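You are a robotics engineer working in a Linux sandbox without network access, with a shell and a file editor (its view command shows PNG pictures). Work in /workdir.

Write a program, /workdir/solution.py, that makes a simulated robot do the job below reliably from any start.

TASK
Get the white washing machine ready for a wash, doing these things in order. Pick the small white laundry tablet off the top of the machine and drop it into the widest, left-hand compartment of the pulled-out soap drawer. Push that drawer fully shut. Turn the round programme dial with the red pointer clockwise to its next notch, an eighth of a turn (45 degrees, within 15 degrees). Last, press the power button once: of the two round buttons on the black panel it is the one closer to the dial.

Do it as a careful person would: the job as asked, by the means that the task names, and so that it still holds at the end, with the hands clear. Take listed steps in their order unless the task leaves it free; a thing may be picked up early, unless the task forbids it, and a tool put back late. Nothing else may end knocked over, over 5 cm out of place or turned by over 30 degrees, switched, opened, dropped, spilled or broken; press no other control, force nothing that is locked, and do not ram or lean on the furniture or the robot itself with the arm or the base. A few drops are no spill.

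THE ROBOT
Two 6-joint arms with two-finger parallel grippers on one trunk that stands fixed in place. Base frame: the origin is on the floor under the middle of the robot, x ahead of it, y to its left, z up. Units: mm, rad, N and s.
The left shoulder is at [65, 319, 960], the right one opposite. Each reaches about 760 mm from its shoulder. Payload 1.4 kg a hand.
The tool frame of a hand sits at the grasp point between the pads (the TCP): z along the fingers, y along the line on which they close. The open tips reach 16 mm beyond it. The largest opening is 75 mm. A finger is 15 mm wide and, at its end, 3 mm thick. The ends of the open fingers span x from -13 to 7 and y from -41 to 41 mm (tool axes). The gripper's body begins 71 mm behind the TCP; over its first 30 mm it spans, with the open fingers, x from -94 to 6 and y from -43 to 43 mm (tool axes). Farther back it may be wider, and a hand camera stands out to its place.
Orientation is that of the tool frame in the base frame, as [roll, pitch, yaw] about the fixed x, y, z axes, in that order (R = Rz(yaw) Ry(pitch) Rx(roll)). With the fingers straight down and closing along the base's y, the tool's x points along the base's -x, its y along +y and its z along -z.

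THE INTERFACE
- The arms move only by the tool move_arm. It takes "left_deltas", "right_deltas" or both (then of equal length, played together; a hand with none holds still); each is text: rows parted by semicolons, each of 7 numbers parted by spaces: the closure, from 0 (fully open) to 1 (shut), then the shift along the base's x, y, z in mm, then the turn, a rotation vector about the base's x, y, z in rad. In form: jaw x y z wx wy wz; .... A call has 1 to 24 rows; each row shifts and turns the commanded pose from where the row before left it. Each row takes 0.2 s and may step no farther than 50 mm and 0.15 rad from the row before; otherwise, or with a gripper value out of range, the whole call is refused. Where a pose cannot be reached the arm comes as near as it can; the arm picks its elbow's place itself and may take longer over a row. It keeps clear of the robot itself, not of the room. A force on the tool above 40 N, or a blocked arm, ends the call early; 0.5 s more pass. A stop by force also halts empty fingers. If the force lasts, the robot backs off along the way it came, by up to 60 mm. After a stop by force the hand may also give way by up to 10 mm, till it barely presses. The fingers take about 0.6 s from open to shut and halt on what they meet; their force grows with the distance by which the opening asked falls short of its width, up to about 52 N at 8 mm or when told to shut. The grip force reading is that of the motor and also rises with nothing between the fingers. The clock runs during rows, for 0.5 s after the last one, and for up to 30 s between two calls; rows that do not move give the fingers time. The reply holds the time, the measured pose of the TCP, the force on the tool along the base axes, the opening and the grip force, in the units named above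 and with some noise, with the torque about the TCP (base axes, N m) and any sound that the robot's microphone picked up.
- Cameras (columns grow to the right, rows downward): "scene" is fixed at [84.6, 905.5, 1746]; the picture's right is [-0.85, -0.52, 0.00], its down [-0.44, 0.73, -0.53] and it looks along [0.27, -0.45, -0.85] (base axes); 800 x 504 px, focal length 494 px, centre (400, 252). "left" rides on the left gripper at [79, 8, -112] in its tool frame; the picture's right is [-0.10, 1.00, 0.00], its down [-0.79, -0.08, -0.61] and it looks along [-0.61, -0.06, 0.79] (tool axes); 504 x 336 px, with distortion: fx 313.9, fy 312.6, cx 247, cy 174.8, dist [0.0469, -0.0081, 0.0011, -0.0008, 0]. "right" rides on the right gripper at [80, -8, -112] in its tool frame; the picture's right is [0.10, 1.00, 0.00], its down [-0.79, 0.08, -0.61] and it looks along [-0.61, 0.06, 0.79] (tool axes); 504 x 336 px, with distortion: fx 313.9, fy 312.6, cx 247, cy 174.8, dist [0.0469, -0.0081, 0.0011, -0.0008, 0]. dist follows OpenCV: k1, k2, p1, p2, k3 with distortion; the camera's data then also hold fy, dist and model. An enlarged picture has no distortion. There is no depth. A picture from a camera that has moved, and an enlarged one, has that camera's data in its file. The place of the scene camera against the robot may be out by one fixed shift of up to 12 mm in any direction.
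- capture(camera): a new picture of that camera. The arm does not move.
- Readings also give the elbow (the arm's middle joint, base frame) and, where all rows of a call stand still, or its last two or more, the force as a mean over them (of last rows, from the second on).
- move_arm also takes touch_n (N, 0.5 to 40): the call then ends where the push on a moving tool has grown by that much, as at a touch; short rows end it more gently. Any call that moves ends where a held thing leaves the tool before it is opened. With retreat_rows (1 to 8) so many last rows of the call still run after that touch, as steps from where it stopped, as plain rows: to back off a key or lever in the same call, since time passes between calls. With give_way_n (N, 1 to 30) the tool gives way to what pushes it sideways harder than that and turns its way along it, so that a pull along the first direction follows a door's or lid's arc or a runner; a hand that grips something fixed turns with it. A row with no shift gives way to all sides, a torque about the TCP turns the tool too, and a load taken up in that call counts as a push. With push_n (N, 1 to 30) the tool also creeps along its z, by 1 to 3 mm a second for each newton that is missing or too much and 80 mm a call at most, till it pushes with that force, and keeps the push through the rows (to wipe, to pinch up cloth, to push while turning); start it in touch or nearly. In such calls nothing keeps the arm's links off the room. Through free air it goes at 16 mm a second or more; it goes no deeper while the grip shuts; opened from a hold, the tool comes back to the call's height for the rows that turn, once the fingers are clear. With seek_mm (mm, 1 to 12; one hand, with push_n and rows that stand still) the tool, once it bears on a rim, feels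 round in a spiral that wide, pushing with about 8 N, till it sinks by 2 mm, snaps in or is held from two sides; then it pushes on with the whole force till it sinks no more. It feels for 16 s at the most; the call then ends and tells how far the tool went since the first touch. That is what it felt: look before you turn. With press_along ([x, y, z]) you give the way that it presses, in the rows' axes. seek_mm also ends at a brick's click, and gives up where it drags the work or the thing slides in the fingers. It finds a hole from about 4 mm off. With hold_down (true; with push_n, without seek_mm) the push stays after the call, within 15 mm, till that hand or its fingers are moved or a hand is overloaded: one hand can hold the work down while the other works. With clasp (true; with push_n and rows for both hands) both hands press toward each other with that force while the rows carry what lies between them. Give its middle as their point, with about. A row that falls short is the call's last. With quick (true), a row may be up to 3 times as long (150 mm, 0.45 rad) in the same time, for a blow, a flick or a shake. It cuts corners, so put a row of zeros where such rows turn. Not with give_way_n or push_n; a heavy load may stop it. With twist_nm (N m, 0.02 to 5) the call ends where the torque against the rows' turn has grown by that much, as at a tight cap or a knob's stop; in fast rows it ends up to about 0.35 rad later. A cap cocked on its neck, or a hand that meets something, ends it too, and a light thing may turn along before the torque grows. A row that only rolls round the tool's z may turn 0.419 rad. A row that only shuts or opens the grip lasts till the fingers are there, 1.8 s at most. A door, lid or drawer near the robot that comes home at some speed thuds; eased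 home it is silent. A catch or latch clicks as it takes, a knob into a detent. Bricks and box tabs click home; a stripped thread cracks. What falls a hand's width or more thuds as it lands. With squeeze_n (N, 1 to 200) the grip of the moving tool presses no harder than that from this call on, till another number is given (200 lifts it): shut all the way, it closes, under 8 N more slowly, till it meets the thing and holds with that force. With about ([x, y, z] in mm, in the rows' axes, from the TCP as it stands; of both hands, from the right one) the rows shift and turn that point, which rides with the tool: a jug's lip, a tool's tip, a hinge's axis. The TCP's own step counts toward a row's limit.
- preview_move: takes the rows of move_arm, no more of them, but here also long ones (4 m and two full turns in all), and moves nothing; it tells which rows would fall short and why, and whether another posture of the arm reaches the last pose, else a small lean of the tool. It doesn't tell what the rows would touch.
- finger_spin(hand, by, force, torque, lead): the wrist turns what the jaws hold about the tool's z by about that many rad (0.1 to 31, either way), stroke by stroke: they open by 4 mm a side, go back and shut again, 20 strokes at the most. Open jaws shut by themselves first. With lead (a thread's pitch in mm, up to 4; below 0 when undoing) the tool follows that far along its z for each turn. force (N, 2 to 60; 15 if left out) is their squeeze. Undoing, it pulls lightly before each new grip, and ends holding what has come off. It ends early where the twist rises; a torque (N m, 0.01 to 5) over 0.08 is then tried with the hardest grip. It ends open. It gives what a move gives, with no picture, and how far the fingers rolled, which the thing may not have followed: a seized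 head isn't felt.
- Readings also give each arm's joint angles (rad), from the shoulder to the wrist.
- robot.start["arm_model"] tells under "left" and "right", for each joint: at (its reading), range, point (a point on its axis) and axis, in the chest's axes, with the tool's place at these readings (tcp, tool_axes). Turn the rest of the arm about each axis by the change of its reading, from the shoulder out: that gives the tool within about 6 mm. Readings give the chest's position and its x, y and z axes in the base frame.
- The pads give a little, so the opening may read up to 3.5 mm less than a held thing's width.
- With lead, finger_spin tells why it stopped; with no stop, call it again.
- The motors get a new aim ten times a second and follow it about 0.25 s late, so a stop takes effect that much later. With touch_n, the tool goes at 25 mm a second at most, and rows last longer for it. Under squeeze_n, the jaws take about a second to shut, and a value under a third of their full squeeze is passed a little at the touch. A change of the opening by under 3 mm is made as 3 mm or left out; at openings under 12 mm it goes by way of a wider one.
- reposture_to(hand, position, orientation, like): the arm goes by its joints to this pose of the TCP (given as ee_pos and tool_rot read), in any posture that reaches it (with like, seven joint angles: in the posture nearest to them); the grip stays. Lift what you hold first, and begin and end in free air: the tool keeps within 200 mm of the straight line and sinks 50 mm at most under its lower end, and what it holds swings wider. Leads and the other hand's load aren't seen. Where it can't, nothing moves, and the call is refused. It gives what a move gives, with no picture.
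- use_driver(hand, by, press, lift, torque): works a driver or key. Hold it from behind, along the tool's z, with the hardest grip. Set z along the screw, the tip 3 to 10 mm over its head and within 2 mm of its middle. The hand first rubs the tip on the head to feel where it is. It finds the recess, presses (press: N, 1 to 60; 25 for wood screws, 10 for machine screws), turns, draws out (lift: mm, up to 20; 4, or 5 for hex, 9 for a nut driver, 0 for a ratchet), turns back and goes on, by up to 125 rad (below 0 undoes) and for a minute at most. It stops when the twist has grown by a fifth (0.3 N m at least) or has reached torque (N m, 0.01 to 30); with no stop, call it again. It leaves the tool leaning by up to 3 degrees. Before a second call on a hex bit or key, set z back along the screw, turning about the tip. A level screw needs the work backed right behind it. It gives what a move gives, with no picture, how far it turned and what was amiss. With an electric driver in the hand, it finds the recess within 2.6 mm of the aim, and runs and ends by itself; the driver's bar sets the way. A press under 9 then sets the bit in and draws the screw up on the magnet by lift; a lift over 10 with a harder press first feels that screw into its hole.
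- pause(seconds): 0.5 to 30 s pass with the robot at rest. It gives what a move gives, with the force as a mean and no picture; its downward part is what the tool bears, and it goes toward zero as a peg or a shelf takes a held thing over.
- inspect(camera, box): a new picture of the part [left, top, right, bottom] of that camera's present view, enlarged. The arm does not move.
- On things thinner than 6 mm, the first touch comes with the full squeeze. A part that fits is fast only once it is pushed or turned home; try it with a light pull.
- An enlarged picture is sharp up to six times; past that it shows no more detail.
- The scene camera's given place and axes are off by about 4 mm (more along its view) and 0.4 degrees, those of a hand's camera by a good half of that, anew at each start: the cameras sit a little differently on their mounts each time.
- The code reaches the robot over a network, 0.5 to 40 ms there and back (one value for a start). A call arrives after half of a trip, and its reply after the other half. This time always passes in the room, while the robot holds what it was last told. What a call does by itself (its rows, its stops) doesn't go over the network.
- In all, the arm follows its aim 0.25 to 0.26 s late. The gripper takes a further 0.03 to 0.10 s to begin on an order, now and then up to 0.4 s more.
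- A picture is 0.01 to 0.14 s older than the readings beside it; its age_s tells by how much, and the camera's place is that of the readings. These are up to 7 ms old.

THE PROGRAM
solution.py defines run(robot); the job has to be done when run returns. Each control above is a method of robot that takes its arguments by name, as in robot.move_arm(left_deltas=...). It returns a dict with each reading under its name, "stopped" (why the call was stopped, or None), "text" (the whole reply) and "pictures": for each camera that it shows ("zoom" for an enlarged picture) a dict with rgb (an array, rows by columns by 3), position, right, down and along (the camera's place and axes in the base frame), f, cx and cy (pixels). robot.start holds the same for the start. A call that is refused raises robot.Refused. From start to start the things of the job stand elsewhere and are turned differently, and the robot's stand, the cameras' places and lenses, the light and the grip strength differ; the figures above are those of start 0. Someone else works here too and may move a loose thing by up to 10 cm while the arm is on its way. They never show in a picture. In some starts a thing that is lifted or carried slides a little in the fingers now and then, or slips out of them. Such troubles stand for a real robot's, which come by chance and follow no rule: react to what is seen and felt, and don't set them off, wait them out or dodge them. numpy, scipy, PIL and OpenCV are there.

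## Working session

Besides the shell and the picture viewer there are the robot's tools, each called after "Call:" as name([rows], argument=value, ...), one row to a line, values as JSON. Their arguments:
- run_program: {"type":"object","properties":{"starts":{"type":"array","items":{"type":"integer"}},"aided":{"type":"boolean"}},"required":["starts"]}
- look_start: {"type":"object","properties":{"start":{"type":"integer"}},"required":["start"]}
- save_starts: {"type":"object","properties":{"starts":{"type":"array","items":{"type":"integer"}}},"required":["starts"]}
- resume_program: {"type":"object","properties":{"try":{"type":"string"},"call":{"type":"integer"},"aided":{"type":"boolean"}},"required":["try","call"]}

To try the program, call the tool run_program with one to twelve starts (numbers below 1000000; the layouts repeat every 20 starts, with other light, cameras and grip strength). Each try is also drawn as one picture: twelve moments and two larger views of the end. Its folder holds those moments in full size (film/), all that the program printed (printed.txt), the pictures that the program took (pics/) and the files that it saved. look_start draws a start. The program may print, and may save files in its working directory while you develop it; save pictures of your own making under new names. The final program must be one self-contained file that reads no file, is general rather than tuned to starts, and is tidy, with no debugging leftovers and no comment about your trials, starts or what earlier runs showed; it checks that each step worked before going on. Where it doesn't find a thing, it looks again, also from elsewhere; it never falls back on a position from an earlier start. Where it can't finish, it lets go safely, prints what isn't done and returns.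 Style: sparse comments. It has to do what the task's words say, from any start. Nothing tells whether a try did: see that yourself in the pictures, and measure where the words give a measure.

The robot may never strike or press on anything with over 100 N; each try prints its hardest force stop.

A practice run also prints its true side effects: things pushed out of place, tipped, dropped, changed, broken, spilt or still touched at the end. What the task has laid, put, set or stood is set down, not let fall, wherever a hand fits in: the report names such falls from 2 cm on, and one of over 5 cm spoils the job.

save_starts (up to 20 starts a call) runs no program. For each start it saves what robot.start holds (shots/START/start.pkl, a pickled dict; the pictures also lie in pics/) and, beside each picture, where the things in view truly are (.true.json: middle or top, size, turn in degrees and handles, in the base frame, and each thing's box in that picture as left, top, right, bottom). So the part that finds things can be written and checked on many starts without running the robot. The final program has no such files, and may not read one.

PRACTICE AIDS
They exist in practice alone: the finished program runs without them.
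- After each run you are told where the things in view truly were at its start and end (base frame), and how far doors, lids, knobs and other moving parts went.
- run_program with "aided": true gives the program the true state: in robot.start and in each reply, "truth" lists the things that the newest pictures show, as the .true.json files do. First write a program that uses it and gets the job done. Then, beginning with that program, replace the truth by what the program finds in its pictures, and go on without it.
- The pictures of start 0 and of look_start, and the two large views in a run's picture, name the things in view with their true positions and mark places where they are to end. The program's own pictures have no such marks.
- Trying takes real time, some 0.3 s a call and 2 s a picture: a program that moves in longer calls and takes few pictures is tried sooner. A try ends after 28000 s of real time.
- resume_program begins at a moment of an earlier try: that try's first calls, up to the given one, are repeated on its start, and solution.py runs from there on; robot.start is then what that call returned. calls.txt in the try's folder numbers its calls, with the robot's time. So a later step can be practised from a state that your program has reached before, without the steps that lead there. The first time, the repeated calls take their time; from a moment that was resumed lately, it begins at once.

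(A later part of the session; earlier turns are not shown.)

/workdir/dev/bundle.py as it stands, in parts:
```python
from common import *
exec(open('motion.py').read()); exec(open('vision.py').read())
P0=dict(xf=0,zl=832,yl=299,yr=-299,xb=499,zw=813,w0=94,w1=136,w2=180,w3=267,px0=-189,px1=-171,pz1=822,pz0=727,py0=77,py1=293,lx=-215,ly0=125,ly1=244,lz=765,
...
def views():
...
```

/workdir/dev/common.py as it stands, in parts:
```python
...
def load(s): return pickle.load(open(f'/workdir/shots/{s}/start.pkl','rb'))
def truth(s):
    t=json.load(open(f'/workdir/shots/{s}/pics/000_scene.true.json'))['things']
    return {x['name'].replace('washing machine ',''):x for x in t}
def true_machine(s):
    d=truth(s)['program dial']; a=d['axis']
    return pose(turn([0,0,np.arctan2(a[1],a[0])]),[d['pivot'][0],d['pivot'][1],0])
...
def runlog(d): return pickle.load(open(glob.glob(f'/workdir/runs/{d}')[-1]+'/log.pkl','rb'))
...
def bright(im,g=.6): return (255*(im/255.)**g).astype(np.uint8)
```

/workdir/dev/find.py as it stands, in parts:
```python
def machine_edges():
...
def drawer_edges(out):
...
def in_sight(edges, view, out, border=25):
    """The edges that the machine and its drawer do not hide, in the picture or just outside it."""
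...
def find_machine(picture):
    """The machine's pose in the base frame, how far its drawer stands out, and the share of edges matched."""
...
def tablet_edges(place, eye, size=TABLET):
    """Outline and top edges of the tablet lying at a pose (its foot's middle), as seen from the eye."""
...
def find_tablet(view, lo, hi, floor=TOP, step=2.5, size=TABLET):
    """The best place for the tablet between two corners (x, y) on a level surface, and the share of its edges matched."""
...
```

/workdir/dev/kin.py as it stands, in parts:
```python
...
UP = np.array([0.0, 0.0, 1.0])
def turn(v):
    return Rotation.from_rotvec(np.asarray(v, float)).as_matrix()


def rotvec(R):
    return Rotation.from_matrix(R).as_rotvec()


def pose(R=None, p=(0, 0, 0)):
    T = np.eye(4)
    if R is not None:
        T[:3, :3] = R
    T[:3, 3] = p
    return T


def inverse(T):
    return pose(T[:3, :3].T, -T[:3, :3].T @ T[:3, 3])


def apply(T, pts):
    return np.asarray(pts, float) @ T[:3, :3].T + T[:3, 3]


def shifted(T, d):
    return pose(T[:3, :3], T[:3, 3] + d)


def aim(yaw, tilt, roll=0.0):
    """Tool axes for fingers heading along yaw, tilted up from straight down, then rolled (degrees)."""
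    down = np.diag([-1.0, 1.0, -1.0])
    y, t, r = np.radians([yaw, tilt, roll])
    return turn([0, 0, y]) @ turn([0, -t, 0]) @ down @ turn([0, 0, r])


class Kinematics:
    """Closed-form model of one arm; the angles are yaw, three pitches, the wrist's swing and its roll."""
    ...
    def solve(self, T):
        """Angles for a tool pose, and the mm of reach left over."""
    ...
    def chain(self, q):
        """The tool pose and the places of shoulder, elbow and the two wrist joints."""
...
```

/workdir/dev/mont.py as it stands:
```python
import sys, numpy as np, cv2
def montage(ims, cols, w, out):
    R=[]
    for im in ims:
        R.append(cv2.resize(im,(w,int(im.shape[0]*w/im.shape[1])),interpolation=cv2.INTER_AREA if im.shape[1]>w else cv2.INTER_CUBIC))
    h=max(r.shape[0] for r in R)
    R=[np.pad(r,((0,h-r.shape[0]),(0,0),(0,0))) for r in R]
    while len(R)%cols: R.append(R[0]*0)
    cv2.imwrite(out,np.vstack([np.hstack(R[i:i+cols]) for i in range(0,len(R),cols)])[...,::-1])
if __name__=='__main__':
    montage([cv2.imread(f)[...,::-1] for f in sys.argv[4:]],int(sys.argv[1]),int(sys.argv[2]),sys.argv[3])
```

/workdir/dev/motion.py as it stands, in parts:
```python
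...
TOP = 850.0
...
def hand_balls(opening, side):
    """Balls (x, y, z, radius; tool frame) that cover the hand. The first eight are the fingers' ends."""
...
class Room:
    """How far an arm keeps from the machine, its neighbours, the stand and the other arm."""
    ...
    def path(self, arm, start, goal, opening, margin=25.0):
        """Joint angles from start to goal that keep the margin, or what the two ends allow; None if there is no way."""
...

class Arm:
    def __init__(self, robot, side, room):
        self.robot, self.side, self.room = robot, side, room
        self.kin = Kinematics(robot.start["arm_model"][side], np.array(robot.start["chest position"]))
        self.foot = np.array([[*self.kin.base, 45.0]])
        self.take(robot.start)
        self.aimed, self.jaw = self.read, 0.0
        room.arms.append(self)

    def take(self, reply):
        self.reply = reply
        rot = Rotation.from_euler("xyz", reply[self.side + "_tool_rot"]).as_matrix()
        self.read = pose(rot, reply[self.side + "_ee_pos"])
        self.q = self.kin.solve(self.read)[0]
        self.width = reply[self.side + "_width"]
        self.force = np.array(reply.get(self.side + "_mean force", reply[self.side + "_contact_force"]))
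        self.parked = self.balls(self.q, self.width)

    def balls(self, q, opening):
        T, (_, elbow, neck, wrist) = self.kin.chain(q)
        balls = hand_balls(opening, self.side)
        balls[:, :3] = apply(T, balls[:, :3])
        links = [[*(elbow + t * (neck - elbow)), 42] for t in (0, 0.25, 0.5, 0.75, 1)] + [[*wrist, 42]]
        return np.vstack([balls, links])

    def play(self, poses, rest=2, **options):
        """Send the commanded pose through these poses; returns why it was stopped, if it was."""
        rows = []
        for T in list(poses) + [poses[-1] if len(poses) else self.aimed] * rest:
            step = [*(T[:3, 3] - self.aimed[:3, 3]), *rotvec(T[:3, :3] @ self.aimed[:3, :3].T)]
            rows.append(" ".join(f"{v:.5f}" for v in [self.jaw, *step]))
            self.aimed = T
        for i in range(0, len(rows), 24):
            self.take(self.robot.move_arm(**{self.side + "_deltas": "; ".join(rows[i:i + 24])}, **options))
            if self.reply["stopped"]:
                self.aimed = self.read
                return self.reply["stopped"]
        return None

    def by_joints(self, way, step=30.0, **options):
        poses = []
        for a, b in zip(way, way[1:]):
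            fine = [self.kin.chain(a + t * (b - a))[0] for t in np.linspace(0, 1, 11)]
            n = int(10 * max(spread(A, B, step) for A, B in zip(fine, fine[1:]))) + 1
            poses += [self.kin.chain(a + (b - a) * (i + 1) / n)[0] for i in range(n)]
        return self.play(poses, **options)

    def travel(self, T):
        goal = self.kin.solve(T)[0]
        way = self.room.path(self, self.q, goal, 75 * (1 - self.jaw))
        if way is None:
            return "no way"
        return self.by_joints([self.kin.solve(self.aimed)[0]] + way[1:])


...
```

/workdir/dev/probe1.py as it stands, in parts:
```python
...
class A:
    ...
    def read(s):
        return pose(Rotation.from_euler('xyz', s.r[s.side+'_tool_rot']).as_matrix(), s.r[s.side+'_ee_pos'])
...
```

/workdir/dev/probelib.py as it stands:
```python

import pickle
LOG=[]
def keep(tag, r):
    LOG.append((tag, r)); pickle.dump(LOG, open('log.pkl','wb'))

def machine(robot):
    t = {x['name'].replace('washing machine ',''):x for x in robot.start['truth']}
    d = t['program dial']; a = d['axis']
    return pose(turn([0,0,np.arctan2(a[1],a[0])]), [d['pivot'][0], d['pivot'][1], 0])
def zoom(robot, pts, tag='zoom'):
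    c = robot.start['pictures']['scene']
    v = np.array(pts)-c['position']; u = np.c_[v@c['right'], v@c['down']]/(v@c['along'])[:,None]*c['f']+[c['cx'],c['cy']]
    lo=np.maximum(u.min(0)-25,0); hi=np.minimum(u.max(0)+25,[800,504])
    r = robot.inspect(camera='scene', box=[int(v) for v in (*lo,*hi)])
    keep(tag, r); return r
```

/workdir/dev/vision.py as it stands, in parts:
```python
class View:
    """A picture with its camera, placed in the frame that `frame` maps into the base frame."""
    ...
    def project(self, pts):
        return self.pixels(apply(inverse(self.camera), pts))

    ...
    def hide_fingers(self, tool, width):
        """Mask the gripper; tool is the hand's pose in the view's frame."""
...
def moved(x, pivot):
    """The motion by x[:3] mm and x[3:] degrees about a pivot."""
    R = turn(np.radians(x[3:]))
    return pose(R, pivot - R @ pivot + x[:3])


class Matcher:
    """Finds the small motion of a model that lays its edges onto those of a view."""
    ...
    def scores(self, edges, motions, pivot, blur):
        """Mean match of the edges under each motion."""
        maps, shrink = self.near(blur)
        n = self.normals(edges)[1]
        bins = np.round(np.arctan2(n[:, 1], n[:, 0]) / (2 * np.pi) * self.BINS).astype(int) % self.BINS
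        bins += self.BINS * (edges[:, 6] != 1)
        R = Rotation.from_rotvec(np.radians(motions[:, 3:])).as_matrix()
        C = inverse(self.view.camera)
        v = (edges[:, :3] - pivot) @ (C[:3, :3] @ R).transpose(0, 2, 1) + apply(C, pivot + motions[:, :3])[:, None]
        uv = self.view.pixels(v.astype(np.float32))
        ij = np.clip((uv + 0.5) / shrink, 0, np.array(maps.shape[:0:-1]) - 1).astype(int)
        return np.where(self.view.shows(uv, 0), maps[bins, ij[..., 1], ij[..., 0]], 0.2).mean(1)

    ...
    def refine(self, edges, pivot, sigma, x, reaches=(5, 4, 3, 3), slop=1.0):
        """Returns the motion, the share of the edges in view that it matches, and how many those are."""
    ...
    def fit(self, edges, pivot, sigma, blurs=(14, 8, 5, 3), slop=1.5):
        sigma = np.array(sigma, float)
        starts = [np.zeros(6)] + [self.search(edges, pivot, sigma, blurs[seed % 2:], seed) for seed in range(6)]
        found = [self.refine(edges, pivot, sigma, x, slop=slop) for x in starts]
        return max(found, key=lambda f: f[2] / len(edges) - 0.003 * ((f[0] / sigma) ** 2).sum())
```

View /tmp/a.png

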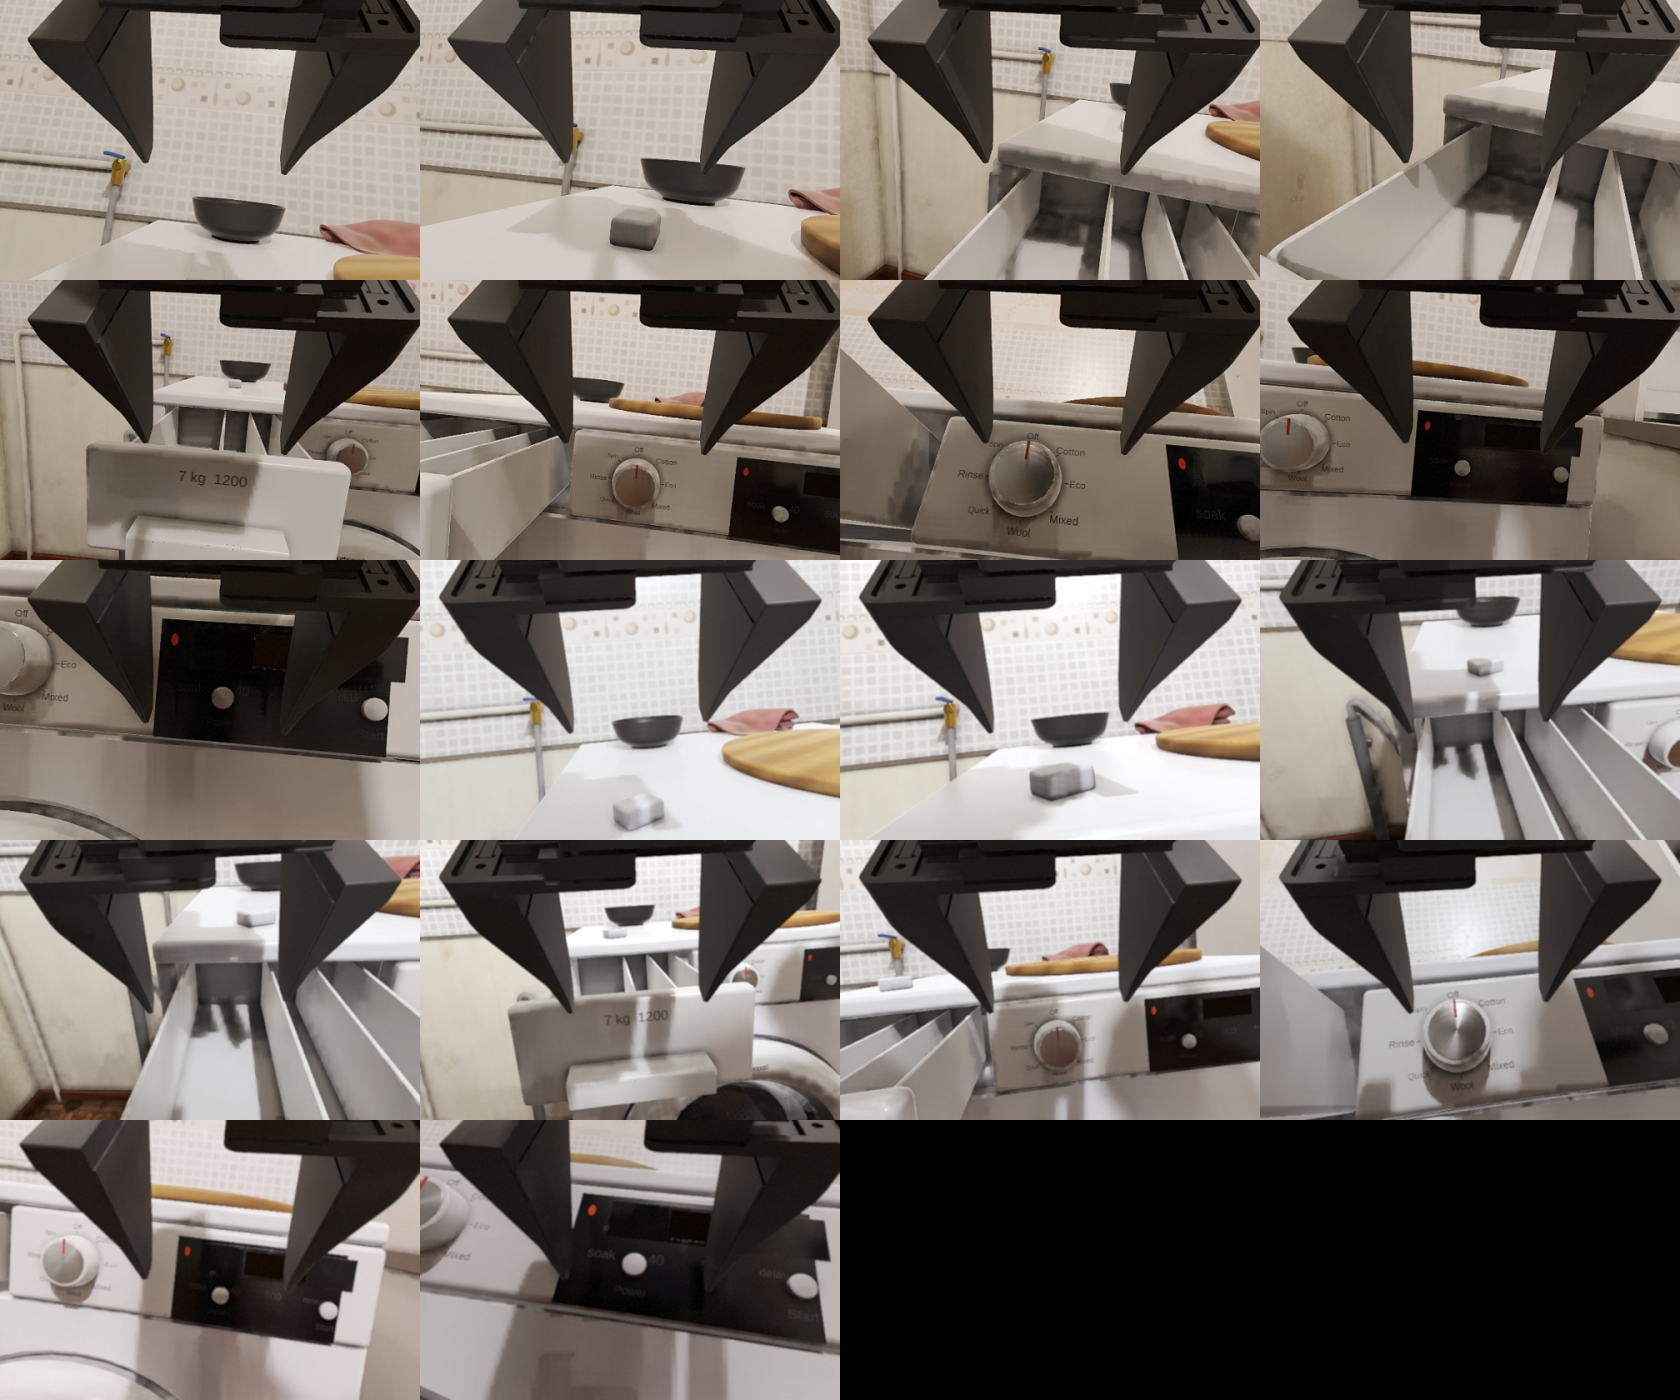

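View /workdir/start0/pics/000_scene.png

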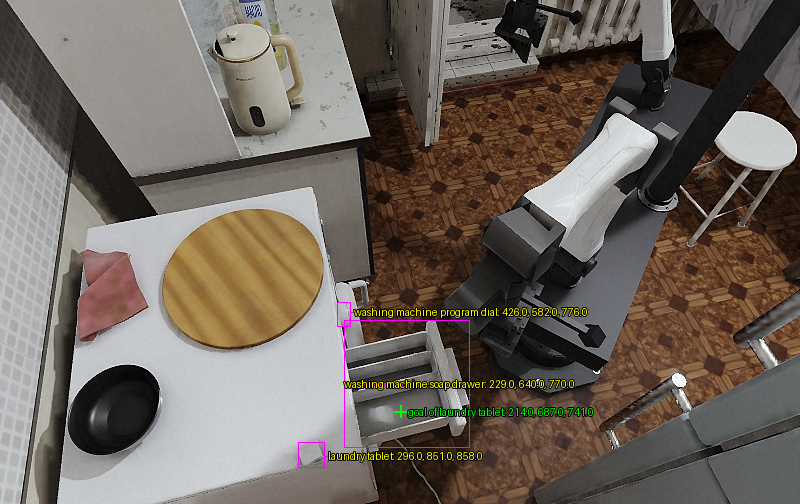

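```bash
cd /workdir/dev; python - <<'E'
from common import *
print({tuple(truth(s)['laundry tablet']['size']) for s in list(range(20))+list(range(40,80)) if 'laundry tablet' in truth(s)})
E
cat > probe5.py <<'E'

def run(robot):
    M = machine(robot); keep('start', robot.start)
    room=Room(M); arms=[Arm(robot,h,room) for h in('left','right')]
    arm=arms[0]
    T=M@pose(aim(0,35),(-70,224,930))
    print(arm.travel(T))
    q0=arm.kin.solve(T)[0]; rec=[]
    for k in list(range(0,9))+list(range(8,-9,-1))+list(range(-8,1)):
        arm.play([arm.kin.chain(q0+np.radians(.4*k))[0]],rest=1)
        rec.append((k*.4,*np.degrees(arm.q-q0),*arm.force,arm.reply['time']))
    keep('rec',np.array(rec))
    arm.jaw=1.0
    T=M@pose(aim(0,80,-70),(-40,100,960))
    print(arm.travel(T)); arm.play([],rest=4)
    print(arm.reply['text'])
    c=robot.start['pictures']['scene']; v=arm.read[:3,3]-c['position']; u=np.array([v@c['right'],v@c['down']])/(v@c['along'])*c['f']+[c['cx'],c['cy']]
    keep('zoom',dict(read=arm.read,pic=robot.inspect(camera='scene',box=[int(u[0]-66),int(u[1]-42),int(u[0]+66),int(u[1]+42)])))
    keep('hand',dict(read=arm.read,pic=robot.inspect(camera='left',box=[0,0,504,336])))
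E
cat kin.py motion.py probelib.py probe5.py > ../solution.py
```

```text
{(36.0, 26.0, 16.0)}
```

Call:
run_program(starts=[8], aided=true)

```text
start 8: the program ran to its end; ended at 40 s after 40 calls; force stops 0; side effects: none; picture: runs/008_start8/film.png
truly, at the start (base frame, mm): laundry tablet middle [691.0, 402.0, 858.0], turned 71.0 degrees; washing machine soap drawer inside top [587.0, 384.0, 741.0], turned -90.0 degrees; washing machine soap drawer middle [564.0, 341.0, 770.0], slid to 190.0 (shut 0.0, open 200.0); washing machine program dial middle [663.0, 160.0, 776.0], turned to 0.0 degrees (shut 0.0, open 315.0); washing machine power button middle [671.0, 5.0, 760.0], slid to -0.0 (shut 0.0, open 2.0); washing machine start button middle [671.0, -100.0, 760.0], slid to -0.0 (shut 0.0, open 2.0)
truly, at the end (base frame, mm): laundry tablet middle [691.0, 402.0, 858.0], turned 71.0 degrees; washing machine soap drawer inside top [587.0, 384.0, 741.0], turned -90.0 degrees; washing machine soap drawer middle [564.0, 341.0, 770.0], slid to 190.0 (shut 0.0, open 200.0); washing machine program dial middle [663.0, 160.0, 776.0], turned to 0.0 degrees (shut 0.0, open 315.0); washing machine power button middle [671.0, 5.0, 760.0], slid to -0.0 (shut 0.0, open 2.0); round wooden board middle [844.0, 61.0, 858.0], turned -60.0 degrees; washing machine start button middle [671.0, -100.0, 760.0], slid to -0.0 (shut 0.0, open 2.0); black bowl middle [1065.0, 300.0, 878.0], turned -90.0 degrees
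truly, parts that move: washing machine soap drawer slides from 0 (shut) to 200 (open) mm: 190 at the start, 190 to 190 on the way, 190 at the end; washing machine program dial turns from 0 (shut) to 315 (open) degrees: 0 at the start, 0 to 0 on the way, 0 at the end; washing machine power button slides from 0 (shut) to 2 (open) mm: -0 at the start, -0 to -0 on the way, -0 at the end; washing machine start button slides from 0 (shut) to 2 (open) mm: -0 at the start, -0 to -0 on the way, -0 at the end
None
None
time: 39.8
left_ee_pos: [633.9, 261.4, 952.5]
left_tool_rot: [-1.773, 0.349, -1.641]
left_contact_force: [5.1, -0.1, -1.5]
left_mean force: [4.16, 0.7, -1.67]
left_wrist_torque: [0.06, 0.08, -0.04]
left_width: 0.0
left_finger_force: 44.3
left_joint angles: [-0.007, 0.546, 0.0, 2.019, -0.805, 1.566, 1.213]
left_elbow: [216.9, 300.9, 1186.0]
right_ee_pos: [397.6, -297.6, 884.5]
right_tool_rot: [3.134, 0.002, -3.131]
right_contact_force: [-0.3, -0.1, 0.0]
right_mean force: [0.31, -0.3, 0.02]
right_wrist_torque: [0.0, 0.02, 0.0]
right_width: 75.0
right_finger_force: 0.1
right_joint angles: [0.005, 0.468, 0.0, 1.628, 1.044, 1.564, -0.005]
right_elbow: [198.9, -299.0, 1196.0]
left joints allow a turn about the tool's z of: [3.316, -0.698]
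chest position: [-0.1, 0.2, 959.9]
chest axes: [[1.0, 0.0, 0.0], [0.0, 1.0, 0.0], [0.0, 0.0, 1.0]]
```

```bash
cd /workdir/dev; python - <<'E'
from common import *
L=dict(runlog('008_start8'))
print(L['rec'][:,:10])
z=L['zoom']; c=z['pic']['pictures']['zoom']; h=L['hand']['pic']['pictures']['zoom']
a=cv2.resize(bright(c['rgb']),None,fx=1,fy=1); b=bright(h['rgb'])[::-1,::-1]
montage([a,b],2,800,'/tmp/a.png')
E
```

```text
[[ 0.   -0.2  -0.58  0.16  0.7   0.48 -0.31 -6.51 -1.76 -1.4 ]
 [ 0.4   0.19 -0.47  0.75 -0.07  0.51  0.2  -8.9  -1.2  -2.5 ]
 [ 0.8   0.72  0.22  0.72  0.61  0.49  0.67  3.1   0.6   1.5 ]
 [ 1.2   1.03  0.58  1.34  1.16  1.06  0.94 -9.5  -2.3  -1.8 ]
 [ 1.6   1.49  0.73  2.1   0.9   1.35  1.35 -4.2  -1.4  -0.6 ]
 [ 2.    1.79  1.44  1.94  1.75  1.61  1.95 -1.9  -0.3   0.6 ]
 [ 2.4   2.12  1.89  2.05  2.5   2.08  2.06  0.6  -0.1   1.9 ]
 [ 2.8   2.57  1.95  3.08  2.41  2.6   2.41 -4.5  -1.8   0.5 ]
 [ 3.2   2.99  2.64  2.99  3.19  2.97  3.01 -1.2  -0.7   0.5 ]
 [ 3.2   3.    2.64  2.98  3.2   2.96  3.02 -1.34 -0.97  0.75]
 [ 2.8   2.81  2.64  2.9   2.96  2.79  2.98 -1.7  -0.3   0.7 ]
 [ 2.4   2.58  2.7   2.43  2.96  2.55  2.68 -4.2  -0.1  -0.6 ]
 [ 2.    2.06  2.57  2.53  1.99  2.4   2.07 -3.   -1.4  -2.9 ]
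 [ 1.6   1.76  2.48  1.44  1.55  1.98  1.95  6.8   1.5   0.4 ]
 [ 1.2   1.41  2.24  1.25  1.46  1.36  1.4   8.4   1.7  -0.2 ]
 [ 0.8   1.17  1.74  1.18  0.88  0.95  1.18  2.3   0.9  -0.6 ]
 [ 0.4   0.69  1.06  0.82  0.35  0.56  0.97  2.7   1.   -0.2 ]
 [ 0.    0.16  0.89  0.4   0.14  0.49  0.19  0.    0.3  -2.1 ]
 [-0.4  -0.09  0.81 -0.51  0.26 -0.31  0.15  1.3   1.2  -2.1 ]
 [-0.8  -0.6   0.24 -0.52 -0.61 -0.43 -0.74 -4.2   1.1  -2.7 ]
 [-1.2  -1.05 -0.28 -1.06 -1.03 -0.65 -1.   -1.1  -0.6  -1.5 ]
 [-1.6  -1.36 -0.47 -1.73 -1.2  -1.26 -1.2  -0.9   0.4  -2.8 ]
 [-2.   -1.85 -1.14 -1.86 -1.77 -1.52 -1.63  4.4   0.5   0.1 ]
 [-2.4  -2.11 -1.36 -2.55 -1.91 -2.15 -2.13 -1.1   1.1  -2.4 ]
 [-2.8  -2.62 -1.68 -3.17 -2.11 -2.38 -2.48 -0.4   0.9  -1.9 ]
 [-3.2  -2.95 -2.65 -2.77 -3.45 -2.9  -3.01  7.5   1.9   1.7 ]
 [-3.2  -2.96 -2.59 -2.87 -3.34 -2.89 -3.02  6.    0.95  1.25]
 [-2.8  -2.83 -2.76 -2.33 -3.37 -2.75 -2.99  1.6   0.7   0.5 ]
 [-2.4  -2.62 -2.72 -2.32 -2.89 -2.79 -2.78 -1.8   0.    0.3 ]
 [-2.   -2.14 -2.67 -1.89 -2.7  -2.38 -2.42  0.1  -0.7   0.5 ]
 [-1.6  -1.77 -2.19 -1.82 -1.65 -1.95 -1.86 -5.2  -1.5  -0.5 ]
 [-1.2  -1.46 -2.05 -0.95 -1.73 -1.32 -1.58 -6.1  -2.1  -1.2 ]
 [-0.8  -1.01 -1.49 -0.78 -1.06 -0.89 -1.29  3.2  -0.2   1.7 ]
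 [-0.4  -0.63 -1.41  0.   -0.93 -0.42 -0.75 -2.8  -0.9  -1.3 ]
 [ 0.   -0.26 -0.88  0.11 -0.75 -0.02 -0.53 -1.5  -0.4   1.3 ]]
```

View /tmp/a.png

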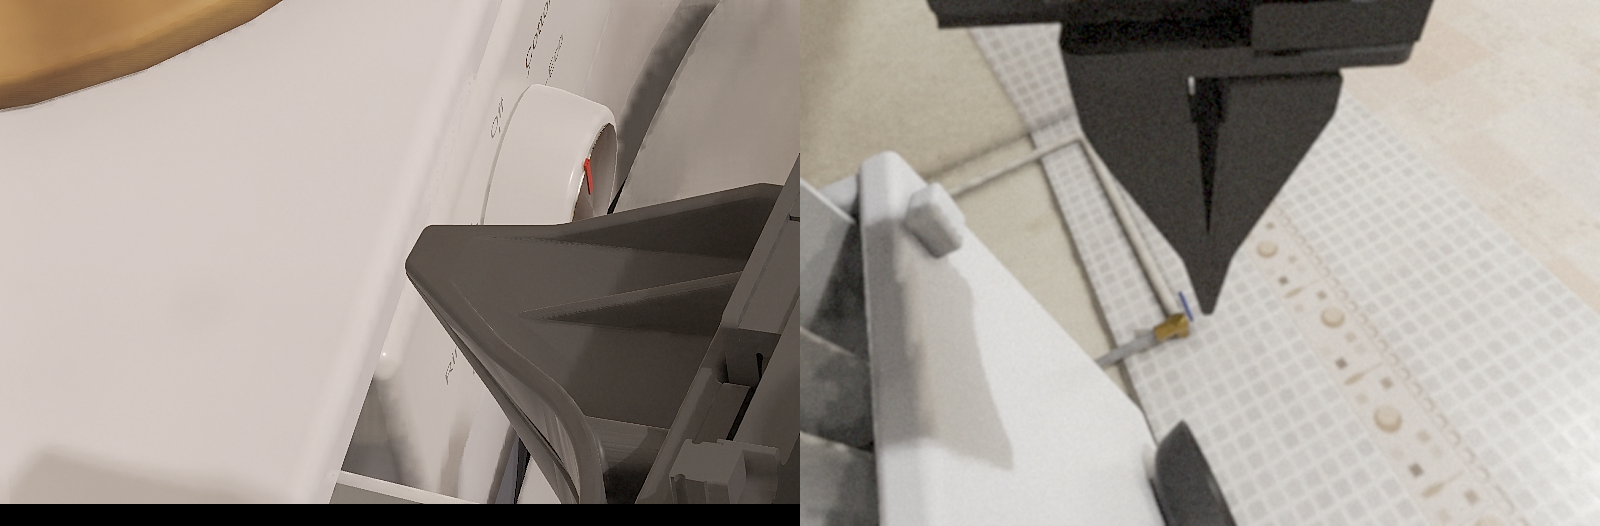

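```bash
cd /workdir/dev; python - <<'E'
from common import *
L=dict(runlog('008_start8'))
z=L['zoom']; c=z['pic']['pictures']['zoom']; T=z['read']
print(c['rgb'].shape,c['f'])
eye=apply(inverse(T),c['position']); print(eye)
for (u,v),y in [((405,265),2),((428,227),2),((560,226),6),((765,183),20),((500,400),0),((560,490),0)]:
    d=np.array(c['along'])+np.array(c['right'])*(u-c['cx'])/c['f']+np.array(c['down'])*(v-c['cy'])/c['f']
    d=T[:3,:3].T@d; y=y*np.sign(eye[1]); print(eye+d*(y-eye[1])/d[1])
E
```

```text
(504, 800, 3) 4154.2
[-528.97 -510.89 -307.34]
[-4.16 -2.   -2.71]
[ 7.11 -2.   -2.86]
[  8.42  -6.   -30.11]
[ 12.96 -20.   -71.2 ]
[-33.45   0.   -33.34]
[-53.17  -0.   -52.62]
```

```bash
cd /workdir/dev; python - <<'E'
from common import *
L=dict(runlog('008_start8')); s=L['start']
k=Kinematics(s['arm_model']['left'],np.array(s['chest position'])); M=true_machine(8)
q0=k.solve(M@pose(aim(0,35),(-70,224,930)))[0]
print(np.degrees(q0))
for r in L['rec']:
    print(round(r[0],1),(k.chain(q0+np.radians(r[1:7]))[0]-k.chain(q0+np.radians(r[0]))[0])[:3,3].round(1), end=' | ')
print(k.chain(q0+np.radians(.4))[0][:3,3]-k.chain(q0)[0][:3,3])
E
```

```text
[ 9.82 42.01 48.84 54.55 -5.61  8.07]
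0.0 [-2.9 -1.3  3.1] | 0.4 [ 1.2 -1.6  6.7] | 0.8 [ 1.8 -1.5  6.1] | 1.2 [ 0.4 -2.2  4.8] | 1.6 [ 1.8 -1.6  6. ] | 2.0 [ 2.4 -2.7  5.7] | 2.4 [ 2.4 -3.3  6.4] | 2.8 [ 1.9 -2.6  6.4] | 3.2 [ 2.4 -2.3  6.1] | 3.2 [ 2.4 -2.2  6.1] | 2.8 [-0.9 -0.   0.7] | 2.4 [-3.2  1.7 -3.5] | 2.0 [-3.3  1.1 -8.1] | 1.6 [-0.5  2.8 -6.9] | 1.2 [ -2.7   2.1 -10.1] | 0.8 [ -3.3   3.7 -11. ] | 0.4 [-2.5  3.3 -8.5] | 0.0 [ -3.1   2.6 -11. ] | -0.4 [ -3.2   3.2 -11.8] | -0.8 [ -2.6   2.7 -11.9] | -1.2 [ -1.7   3.  -10. ] | -1.6 [ -1.5   3.5 -10.7] | -2.0 [-1.6  2.9 -9.6] | -2.4 [ -1.4   3.6 -10.1] | -2.8 [-1.1  3.1 -9.9] | -3.2 [-0.5  3.5 -7.7] | -3.2 [-0.5  3.4 -7.8] | -2.8 [ 0.6 -0.3 -2.2] | -2.4 [ 1.7 -3.5  3.7] | -2.0 [ 2.2 -2.5  7.3] | -1.6 [ 1.2 -2.7  7.2] | -1.2 [ 1.5 -3.   7.5] | -0.8 [ 1.3 -2.5  6.9] | -0.4 [ 1.1 -2.4  7.8] | 0.0 [ 3.2 -2.5  8.8] | [-4.11  4.64 -6.87]
```

```bash
cd /workdir/dev; cat > t7.py <<'E'
from bundle import *
exec(open('find.py').read())
V=views()[:34]; X=pickle.load(open('X.pkl','rb')); rng=np.random.default_rng(0); out=[]
for i,((s,v,piv,sig,r),x) in enumerate(zip(V,X)):
    if i in (0,1,9,10,18,19) or i>26: continue
    m=Matcher(v); cam=inverse(moved(x,piv))@v.camera; tcp=apply(inverse(moved(x,piv)),piv); errs=[]
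    for k in range(6):
        D=moved(rng.normal(0,1,6)*[9,9,7,3,3,3],tcp); v.camera=D@cam; p=apply(D,tcp)
        e=in_sight(np.vstack([machine_edges(),drawer_edges(190)]),v,190,40)
        S=np.array((10,10,8,3.5,3.5,3.5))
        y,share,n=m.fit(e,p,S)
        x0=np.r_[apply(D,p)-p,np.degrees(rotvec(D[:3,:3]))]
        y0,s0,n0=m.refine(e,p,S,x0,slop=1.5)
        err=np.linalg.norm(apply(inverse(moved(y,p)),p)-tcp)
        if err>4: errs.append(f'{err:.0f}mm n{n:.0f}/{n0:.0f} s{share:.2f}/{s0:.2f} d{np.linalg.norm(x0/S):.1f}')
    out.append(f'{i}: '+'; '.join(errs))
print('\n'.join(out))
E
time python t7.py
```

```text
2: 9mm n79/85 s0.61/0.72 d2.5; 15mm n75/90 s0.57/0.77 d1.1
3: 9mm n80/79 s0.71/0.73 d1.8
4: 9mm n58/58 s0.70/0.70 d2.1
5: 
6: 
7: 6mm n144/144 s0.80/0.80 d1.8
8: 10mm n75/73 s0.63/0.67 d2.4; 7mm n76/81 s0.66/0.77 d3.7
11: 5mm n99/101 s0.81/0.84 d2.6; 10mm n101/102 s0.81/0.84 d2.9
12: 4mm n77/76 s0.74/0.75 d2.0; 4mm n77/76 s0.75/0.74 d1.7; 4mm n73/75 s0.73/0.75 d1.9
13: 
14: 10mm n245/225 s0.80/0.77 d2.6; 8mm n244/228 s0.80/0.77 d1.2; 7mm n246/227 s0.81/0.77 d2.1; 10mm n241/225 s0.78/0.76 d2.1; 15mm n242/228 s0.78/0.77 d1.6; 6mm n242/229 s0.81/0.77 d1.1
15: 
16: 5mm n146/146 s0.87/0.87 d2.2; 5mm n145/145 s0.87/0.87 d2.5
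17: 12mm n96/89 s0.66/0.82 d2.7; 11mm n91/75 s0.64/0.70 d3.6; 17mm n76/88 s0.57/0.86 d2.1; 12mm n92/94 s0.64/0.86 d1.5; 10mm n87/95 s0.64/0.86 d2.3
20: 6mm n104/111 s0.65/0.82 d1.5; 14mm n99/110 s0.65/0.80 d1.9
21: 
22: 
23: 5mm n243/244 s0.78/0.79 d2.3; 5mm n244/244 s0.79/0.79 d1.9
24: 
25: 8mm n172/168 s0.80/0.79 d1.7; 6mm n170/167 s0.80/0.79 d1.9; 11mm n175/168 s0.80/0.79 d1.4; 8mm n170/168 s0.79/0.79 d2.2
26: 6mm n93/51 s0.82/0.49 d1.3; 6mm n94/47 s0.84/0.44 d2.4; 8mm n90/47 s0.81/0.44 d1.8; 11mm n68/47 s0.62/0.43 d2.9; 7mm n95/47 s0.84/0.44 d1.7; 6mm n92/49 s0.81/0.47 d2.8
real	1m12.438s
user	1m10.735s
sys	0m1.891s
```

```bash
cd /workdir/dev; python - <<'E'
s=open('motion.py').read()
i=s.index('class Arm:')
s=s[:i]+'''class Arm:
    """One arm. Its poses are those of the real fingers in the machine's frame; the hand camera tells how they
    differ from the readings."""

    def __init__(self, robot, side, room):
        self.robot, self.side, self.room = robot, side, room
        self.kin = Kinematics(robot.start["arm_model"][side], np.array(robot.start["chest position"]))
        self.foot = np.array([[*self.kin.base, 45.0]])
        self.offset, self.twist, self.jaw = np.zeros(3), np.eye(3), 0.0
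        self.sag, self.band, self.sense = np.zeros(6), np.radians([0.25, 0.7, 0.3, 0.3, 0.3, 0.3]), np.zeros(6)
        self.take(robot.start)
        self.aimed = self.read
        room.arms.append(self)

    def take(self, reply):
        self.reply = reply
        rot = Rotation.from_euler("xyz", reply[self.side + "_tool_rot"]).as_matrix()
        self.read = pose(rot, reply[self.side + "_ee_pos"])
        self.q = self.kin.solve(self.read)[0]
        self.width = reply[self.side + "_width"]
        self.force = self.room.machine[:3, :3].T @ reply.get(self.side + "_mean force", reply[self.side + "_contact_force"])
        self.parked = self.balls(self.q, self.width)

    def real(self, T):
        return pose(T[:3, :3] @ self.twist, T[:3, 3] + self.offset)

    @property
    def tool(self):
        return inverse(self.room.machine) @ self.real(self.read)

    def correct(self, tool):
        """Take it that the hand really stands at this pose."""
        T = self.room.machine @ tool
        self.offset, self.twist = T[:3, 3] - self.read[:3, 3], self.read[:3, :3].T @ T[:3, :3]

    def joints(self, tool):
        T = self.room.machine @ tool
        return self.kin.solve(pose(T[:3, :3] @ self.twist.T, T[:3, 3] - self.offset))

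    def balls(self, q, opening):
        T, (_, elbow, neck, wrist) = self.kin.chain(q)
        balls = hand_balls(opening, self.side)
        balls[:, :3] = apply(self.real(T), balls[:, :3])
        links = [[*(elbow + t * (neck - elbow)), 42] for t in (0, 0.25, 0.5, 0.75, 1)] + [[*wrist, 42]]
        return np.vstack([balls, links])

    def play(self, poses, rest=0, **options):
        """Send the commanded pose through these poses; returns why it was stopped, if it was."""
        rows = []
        for T in list(poses) + [poses[-1] if poses else self.aimed] * rest:
            n = int(spread(self.aimed, T, 45.0)) + 1
            step = np.r_[T[:3, 3] - self.aimed[:3, 3], rotvec(T[:3, :3] @ self.aimed[:3, :3].T)] / n
            rows += [" ".join(f"{v:.5f}" for v in [self.jaw, *step])] * n
            self.aimed = T
        for i in range(0, len(rows), 24):
            self.take(self.robot.move_arm(**{self.side + "_deltas": "; ".join(rows[i:i + 24])}, **options))
            note('move', self, options) #dbg
            if self.reply["stopped"]:
                self.aimed = self.read
                return self.reply["stopped"]
        return None

    def grip(self, opening, **options):
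        self.jaw = float(np.clip(1 - opening / 75, 0, 1))
        self.play([], 7, **options)

    def steer(self, way, learn=True, **options):
        """Go through these joint angles, leading each joint by what its friction holds back."""
        last, poses = self.q, []
        for q in way:
            self.sense = np.clip((q - last) / np.radians(0.2), -1, 1)
            aimed = np.clip(q + self.sag + self.band * self.sense, self.kin.low + 0.005, self.kin.high - 0.005)
            aimed[2] = max(aimed[2], 0.04)
            poses.append(self.kin.chain(aimed)[0])
            last = q
        stopped = self.play(poses, **options)
        if learn and not stopped:
            miss = way[-1] - self.q
            self.sag = np.clip(self.sag + 0.45 * miss, -0.06, 0.06)
            self.band = np.clip(self.band + 0.25 * miss * self.sense, 0, 0.03)
        return stopped

    def miss(self, T):
        return np.linalg.norm(self.tool[:3, 3] - T[:3, 3])

    def settle(self, T, within=2.0, tries=10):
        for _ in range(tries):
            if spread(self.tool, T, within, 0.03) < 1 or self.steer([self.joints(T)[0]]):
                break
        return self.miss(T) < 2 * within

    def glide(self, T, step=15.0, within=2.0):
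        """Straight to a pose, in short steps."""
        start = self.tool
        n = int(spread(start, T, step, 0.09)) + 1
        for i in range(n):
            if self.steer([self.joints(between(start, T, (i + 1) / n))[0]]):
                return False
        return self.settle(T, within)

    def travel(self, T, within=4.0):
        """To a pose by a way that keeps clear of things."""
        way = self.room.path(self, self.q, self.joints(T)[0], 75 * (1 - self.jaw))
        if way is None:
            return False
        steps = []
        for a, b in zip(way, way[1:]):
            fine = [self.kin.chain(a + t * (b - a))[0] for t in np.linspace(0, 1, 11)]
            n = int(10 * max(spread(A, B, 25.0, 0.1) for A, B in zip(fine, fine[1:]))) + 1
            steps += [a + (b - a) * (i + 1) / n for i in range(n)]
        return not self.steer(steps) and self.settle(T, within)


def spread(A, B, step, angle=0.13):
    """How many steps lie between two poses."""
    return max(np.linalg.norm(B[:3, 3] - A[:3, 3]) / step, np.linalg.norm(rotvec(B[:3, :3] @ A[:3, :3].T)) / angle)


def between(A, B, t):
    return pose(turn(t * rotvec(B[:3, :3] @ A[:3, :3].T)) @ A[:3, :3], A[:3, 3] + t * (B[:3, 3] - A[:3, 3]))
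'''
open('motion.py','w').write(s)
s=open('vision.py').read()
s=s.replace("maps[bins, ij[..., 1], ij[..., 0]], 0.2).mean(1)","maps[bins, ij[..., 1], ij[..., 0]], 0.25).mean(1)")
s=s.replace("key=lambda f: f[2] / len(edges) - 0.003 * ((f[0] / sigma) ** 2).sum())","key=lambda f: f[2] * (1 - 0.5 / max(f[1], 0.01)) / len(edges) - 0.003 * ((f[0] / sigma) ** 2).sum())")
open('vision.py','w').write(s)
E
cat > dbg.py <<'E'

import pickle, os
np.set_printoptions(precision=1, suppress=True, linewidth=200)
LOG=[]; SHOTS=[]
def note(tag, arm, extra=None):
    r=arm.reply; s=arm.side
    LOG.append(dict(tag=tag, side=s, read=arm.read, aimed=arm.aimed, q=arm.q, tool=arm.tool, force=r[s+'_contact_force'], torque=r[s+'_wrist_torque'], width=arm.width, time=r['time'], stopped=r.get('stopped'), extra=extra, sag=arm.sag, band=arm.band))
    known=('time','left','right','chest')
    odd=[l for l in r.get('text','').split('\n') if l and not l.startswith(known)]
    if odd or r.get('stopped'): print('   call',len(LOG),'says',odd,r.get('stopped'),[k for k in r if not k.startswith(known)])
def shot(tag, view, edges=None, **more):
    n=len(SHOTS); SHOTS.append(dict(tag=tag, view=dict(view.__dict__), edges=edges, **more))
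    im=cv2.resize((255*(view.rgb/255.)**.8).astype(np.uint8),None,fx=1.5,fy=1.5)
    if edges is not None:
        for u in view.project(edges[:,:3]):
            if abs(u).max()<3000: cv2.circle(im,(int((u[0]+.5)*1.5),int((u[1]+.5)*1.5)),1,(0,255,0),-1)
    if view.size[0]<600: im=np.ascontiguousarray(im[::-1,::-1])
    cv2.putText(im,f'{n} {tag}',(5,25),0,.9,(255,255,0),2)
    cv2.imwrite(f'look{n:02d}.jpg',im[...,::-1])
def dump():
    pickle.dump(dict(log=LOG,shots=SHOTS),open('log.pkl','wb'))
def angles(T):
    z=T[:3,2]; y=T[:3,1]
    return np.r_[T[:3,3], np.degrees([np.arctan2(-y[0],y[1]), np.arccos(-z[2]), np.arcsin(y[2])])]
E
cat > job.py <<'E'


WIDE, NEAR = (10, 10, 8, 3.5, 3.5, 3.5), (4, 4, 3, 1.2, 1.2, 1.2)
YAWS, TILTS = range(-90, 91, 5), range(0, 96, 5)


class Trouble(Exception):
    pass


def need(ok, what):
    if not ok:
        raise Trouble(what)


def at(R, place, point=(0, 0, 0)):
    """The pose with axes R that puts a point of the tool at a place."""
    return pose(R, np.asarray(place, float) - R @ point)


def grasps(tablet):
    """Costs and poses (above, at the tablet) for taking the tablet."""
    heading = np.degrees(np.arctan2(tablet[1, 0], tablet[0, 0]))
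    for yaw in range(-100, 101, 4):
        skew = abs((yaw - heading + 90) % 180 - 90)
        for tilt in range(10, 70, 3):
            R = aim(yaw, tilt)
            T = at(R, tablet[:3, 3], (-3, 0, 8))
            T[2, 3] = tablet[2, 3] + 2 - (R @ (5, 0, 16))[2]
            cost = min(skew, 10 + 90 - skew) + 0.4 * abs(tilt - 30) + 0.15 * abs(yaw)
            yield cost, [shifted(T, 32 * UP - 20 * R[:, 2] * (1, 1, 0)), T]


def stations(place, yaw, tilt, shifts=((0, 0, 0),)):
    """Costs and poses near a wished one."""
    for y in range(-90, 91, 10):
        for t in range(0, 96, 5):
            R = aim(y, t)
            for d in shifts:
                yield abs(y - yaw) + abs(t - tilt) + 0.5 * np.linalg.norm(d), [pose(R, np.add(place, d))]


class Job:
    def __init__(self, robot):
        self.robot = robot
        machine, share = find_machine(robot.start["pictures"]["scene"])
        for _ in range(2):
            if share < 0.6:
                machine, share = find_machine(robot.capture(camera="scene")["pictures"]["scene"])
        need(share >= 0.55, "the washing machine was not found")
        self.room = Room(machine)
        self.arms = [Arm(robot, side, self.room) for side in ("left", "right")]
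        self.arm = None

    def best(self, arm, choices, opening, margin, tips=True):
        """The cheapest choice whose poses the arm reaches, with costs added for cramped ones."""
        rated = []
        for cost, poses in choices:
            qs = []
            for T in poses:
                q, left = arm.joints(T)
                slack = arm.kin.slack(q)
                if left < 3 or slack < 0.05:
                    break
                qs.append(q)
                cost += (max(20 - left, 0) + 100 * max(0.2 - slack, 0)) / len(poses)
            else:
                rated.append((cost, poses, qs))
        best = np.inf, None
        for cost, poses, qs in sorted(rated, key=lambda r: r[0]):
            if cost > best[0]:
                break
            gap = min(self.room.gap(arm, q, opening, tips) for q in qs)
            if gap > margin / 4:
                best = min(best, (cost + 40 * max(1 - gap / margin, 0), poses), key=lambda b: b[0])
        return best

    def plan(self, choices, opening, margin, tips=True):
        cost, poses = self.best(self.arm, choices, opening, margin, tips)
        need(poses, "no pose within reach")
        print(' plan', round(cost), angles(poses[-1])) #dbg
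        return poses

    def use(self, choices, opening, margin, tips=True):
        """Pick the arm that does this best and park the other."""
        choices = list(choices)
        costs = [self.best(arm, choices, opening, margin, tips)[0] + 15 * (arm is not self.arm) for arm in self.arms]
        need(min(costs) < np.inf, "it is out of reach")
        arm = self.arms[int(np.argmin(costs))]
        print(' use', arm.side, np.round(costs)) #dbg
        if arm is not self.arm:
            self.park()
        self.arm = arm

    def park(self):
        arm = self.arm
        if arm is not None:
            folded = [np.array([yaw, -0.1, 1.6, 1.4, 0, 0]) for yaw in np.arange(-1.2, 1.3, 0.2)]
            q = max(folded, key=lambda q: min(self.room.gap(arm, q, 75), 70) + 10 * q[0] * np.sign(arm.kin.base[1]))
            need(arm.travel(inverse(self.room.machine) @ arm.real(arm.kin.chain(q)[0]), 10), "the arm cannot be parked")

    def hand_view(self):
        arm = self.arm
        width, height = self.robot.start["pictures"][arm.side]["rgb"].shape[1::-1]
        picture = self.robot.inspect(camera=arm.side, box=[0, 0, width, height])["pictures"]["zoom"]
        view = View(picture, arm.read @ inverse(arm.tool))
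        view.hide_fingers(arm.tool, arm.width)
        return view

    def look(self, sigma=NEAR):
        """Correct the hand's pose by the machine's edges; returns the view and whether they were found."""
        arm, view, out = self.arm, self.hand_view(), self.room.out
        matcher, tool, eye = Matcher(view), arm.tool, view.camera
        for sigma in [sigma] + [NEAR] * (sigma is not NEAR):
            edges = in_sight(np.vstack([machine_edges(), drawer_edges(out)]), view, out, 4 * sigma[0])
            if len(edges) < 20:
                share = count = 0
                break
            x, share, count = matcher.fit(edges, tool[:3, 3], sigma)
            back = inverse(moved(x, tool[:3, 3]))
            tool, view.camera = back @ tool, back @ view.camera
        found = share > 0.6 and count > 35
        print('  look', len(SHOTS), round(share, 2), round(count), 'by', tool[:3, 3] - arm.tool[:3, 3], np.degrees(rotvec(tool[:3, :3] @ arm.tool[:3, :3].T)), 'at', angles(tool)) #dbg
        shot('look', view, edges, tool=tool, before=arm.tool, out=out) #dbg
        if found:
            arm.correct(tool)
        else:
            view.camera = eye
        return view, found

    def station(self, place, yaw, tilt):
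        """Go near a pose with open fingers and find the hand's real pose there."""
        self.arm.jaw = 0.0
        shifts = [(x, 0, z) for x in (0, -30, 30) for z in (0, 30)]
        for aside in ((0, 0, 0), (-20, 15, 10), (-10, -25, 20), (-40, 0, 0)):
            T = self.plan(stations(np.add(place, aside), yaw, tilt, shifts), 75, 35)[0]
            need(self.arm.travel(T), "the way is blocked")
            view, found = self.look(WIDE)
            if found:
                return view
        raise Trouble("the hand camera does not find the machine")

    def scene_view(self, lo, hi):
        """An enlarged view of a box in the machine's frame from the fixed camera."""
        whole = View(self.robot.start["pictures"]["scene"], self.room.machine)
        uv = whole.project(np.array(np.meshgrid(*zip(lo, hi))).reshape(3, -1).T)
        box = np.clip([uv.min(0) - 12, uv.max(0) + 12], 0, whole.size).astype(int).ravel().tolist()
        view = View(self.robot.inspect(camera="scene", box=box)["pictures"]["zoom"], self.room.machine)
        edges = in_sight(np.vstack([machine_edges(), drawer_edges(self.room.out)]), view, self.room.out)
        pivot = np.add(lo, hi) / 2
        x, share, _ = Matcher(view).fit(edges, pivot, (4, 4, 6, 0.2, 0.2, 0.5), slop=2.0)
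        if share > 0.5:
            view.camera = inverse(moved(x, pivot)) @ view.camera
        return view

    def spot_tablet(self):
        view = self.scene_view((-60, 60, TOP), (280, 310, TOP))
        tablet, share = find_tablet(view, (5, 40), (290, 295))
        print(' scene tablet', share, tablet is not None and angles(tablet)[:4]) #dbg
        shot('scene', view, tablet_edges(tablet, view.camera[:3, 3])) #dbg
        return tablet if share > 0.55 else None

    def close_look(self, tablet, reach):
        """The tablet's pose against the fingers, from the hand camera."""
        view = self.look()[0]
        tablet, share = find_tablet(view, tablet[:2, 3] - reach, tablet[:2, 3] + reach, tablet[2, 3], 2.0)
        print('  tablet', round(share, 2), angles(tablet)[:4]) #dbg
        matcher = Matcher(view, 0.008)
        edges = tablet_edges(tablet, view.camera[:3, 3])
        x, share, _ = matcher.fit(edges, tablet[:3, 3], (8, 8, 3, 1, 1, 5), (6, 3), 1.3)
        tablet = moved(x, tablet[:3, 3]) @ tablet
        print('  tablet', round(share, 2), angles(tablet)[:4]) #dbg
        shot('tablet', view, tablet_edges(tablet, view.camera[:3, 3]), tablet=tablet) #dbg
        return tablet if share > 0.5 else None

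    def load_tablet(self):
        tablet = self.spot_tablet()
        self.use(grasps(tablet), 66, 12, False)
        arm = self.arm
        self.station((-80, 224, 905), 0, 30)
        above, grasp = self.plan(grasps(tablet), 66, 12, False)
        need(arm.travel(shifted(above, 10 * UP)), "the way is blocked")
        tablet = self.close_look(tablet, 25)
        above, grasp = self.plan(grasps(tablet), 66, 12, False)
        arm.jaw = 1 - 66 / 75
        arm.glide(above)
        tablet = self.close_look(tablet, 12)
        above, grasp = self.plan(grasps(tablet), 66, 12, False)
        print(arm.glide(grasp, 10), angles(arm.tool)) #dbg
        self.close_look(tablet, 8)
        arm.grip(0, squeeze_n=15)
        print('width', arm.width) #dbg
        shot('held', self.hand_view()) #dbg
        arm.glide(shifted(arm.tool, 22 * UP), 10, 4)
        print('width', arm.width) #dbg
        drops = [(abs(yaw) + 0.5 * abs(tilt - 25) + 0.7 * (z - 770) + 0.1 * abs(x + 70), [pose(R, (x, 224, 885)), pose(R, (x, 224, z))])
                 for yaw in range(-30, 31, 5) for tilt in range(0, 56, 5) for R in [aim(yaw, tilt)]
                 for x in (-50, -70, -90, -110) for z in range(770, 835, 8)]
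        over, low = self.plan(drops, arm.width + 8, 8)
        gate = pose(between(arm.tool, over, 0.7)[:3, :3], (10, 224, arm.tool[2, 3]))
        for T in gate, over, low:
            arm.glide(T, 15, 4)
            print('width', arm.width, angles(arm.tool)) #dbg
            self.look() #dbg
        arm.grip(arm.width + 10)
        arm.glide(over, 15, 6)
        arm.grip(75)
        self.look()
        shot('in', self.scene_view((-190, 80, 741), (10, 300, 850))) #dbg


def run(robot):
    try:
        job = Job(robot)
        print('machine', angles(job.room.machine)[:4]) #dbg
        job.load_tablet()
        job.park()
    except Trouble as trouble:
        print("Not done:", trouble)
    finally: #dbg
        dump() #dbg
E
cat > mk.sh <<'E'
cd /workdir/dev; cat kin.py dbg.py motion.py vision.py find.py job.py > ../solution.py; python -m py_compile ../solution.py
E
cat > looks.py <<'E'
import sys,glob,cv2
from mont import montage
d=sorted(glob.glob(f'/workdir/runs/{sys.argv[1]}'))[-1]; fs=sorted(glob.glob(d+'/look*.jpg'))
if len(sys.argv)>2: fs=[fs[i] for i in eval(sys.argv[2]) if i<len(fs)]
cols=int(sys.argv[3]) if len(sys.argv)>3 else 4
montage([cv2.imread(f)[...,::-1][:504] for f in fs],cols,1600//max(cols,3),'/tmp/a.png')
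E
sh mk.sh
```

```text
(no output)
```

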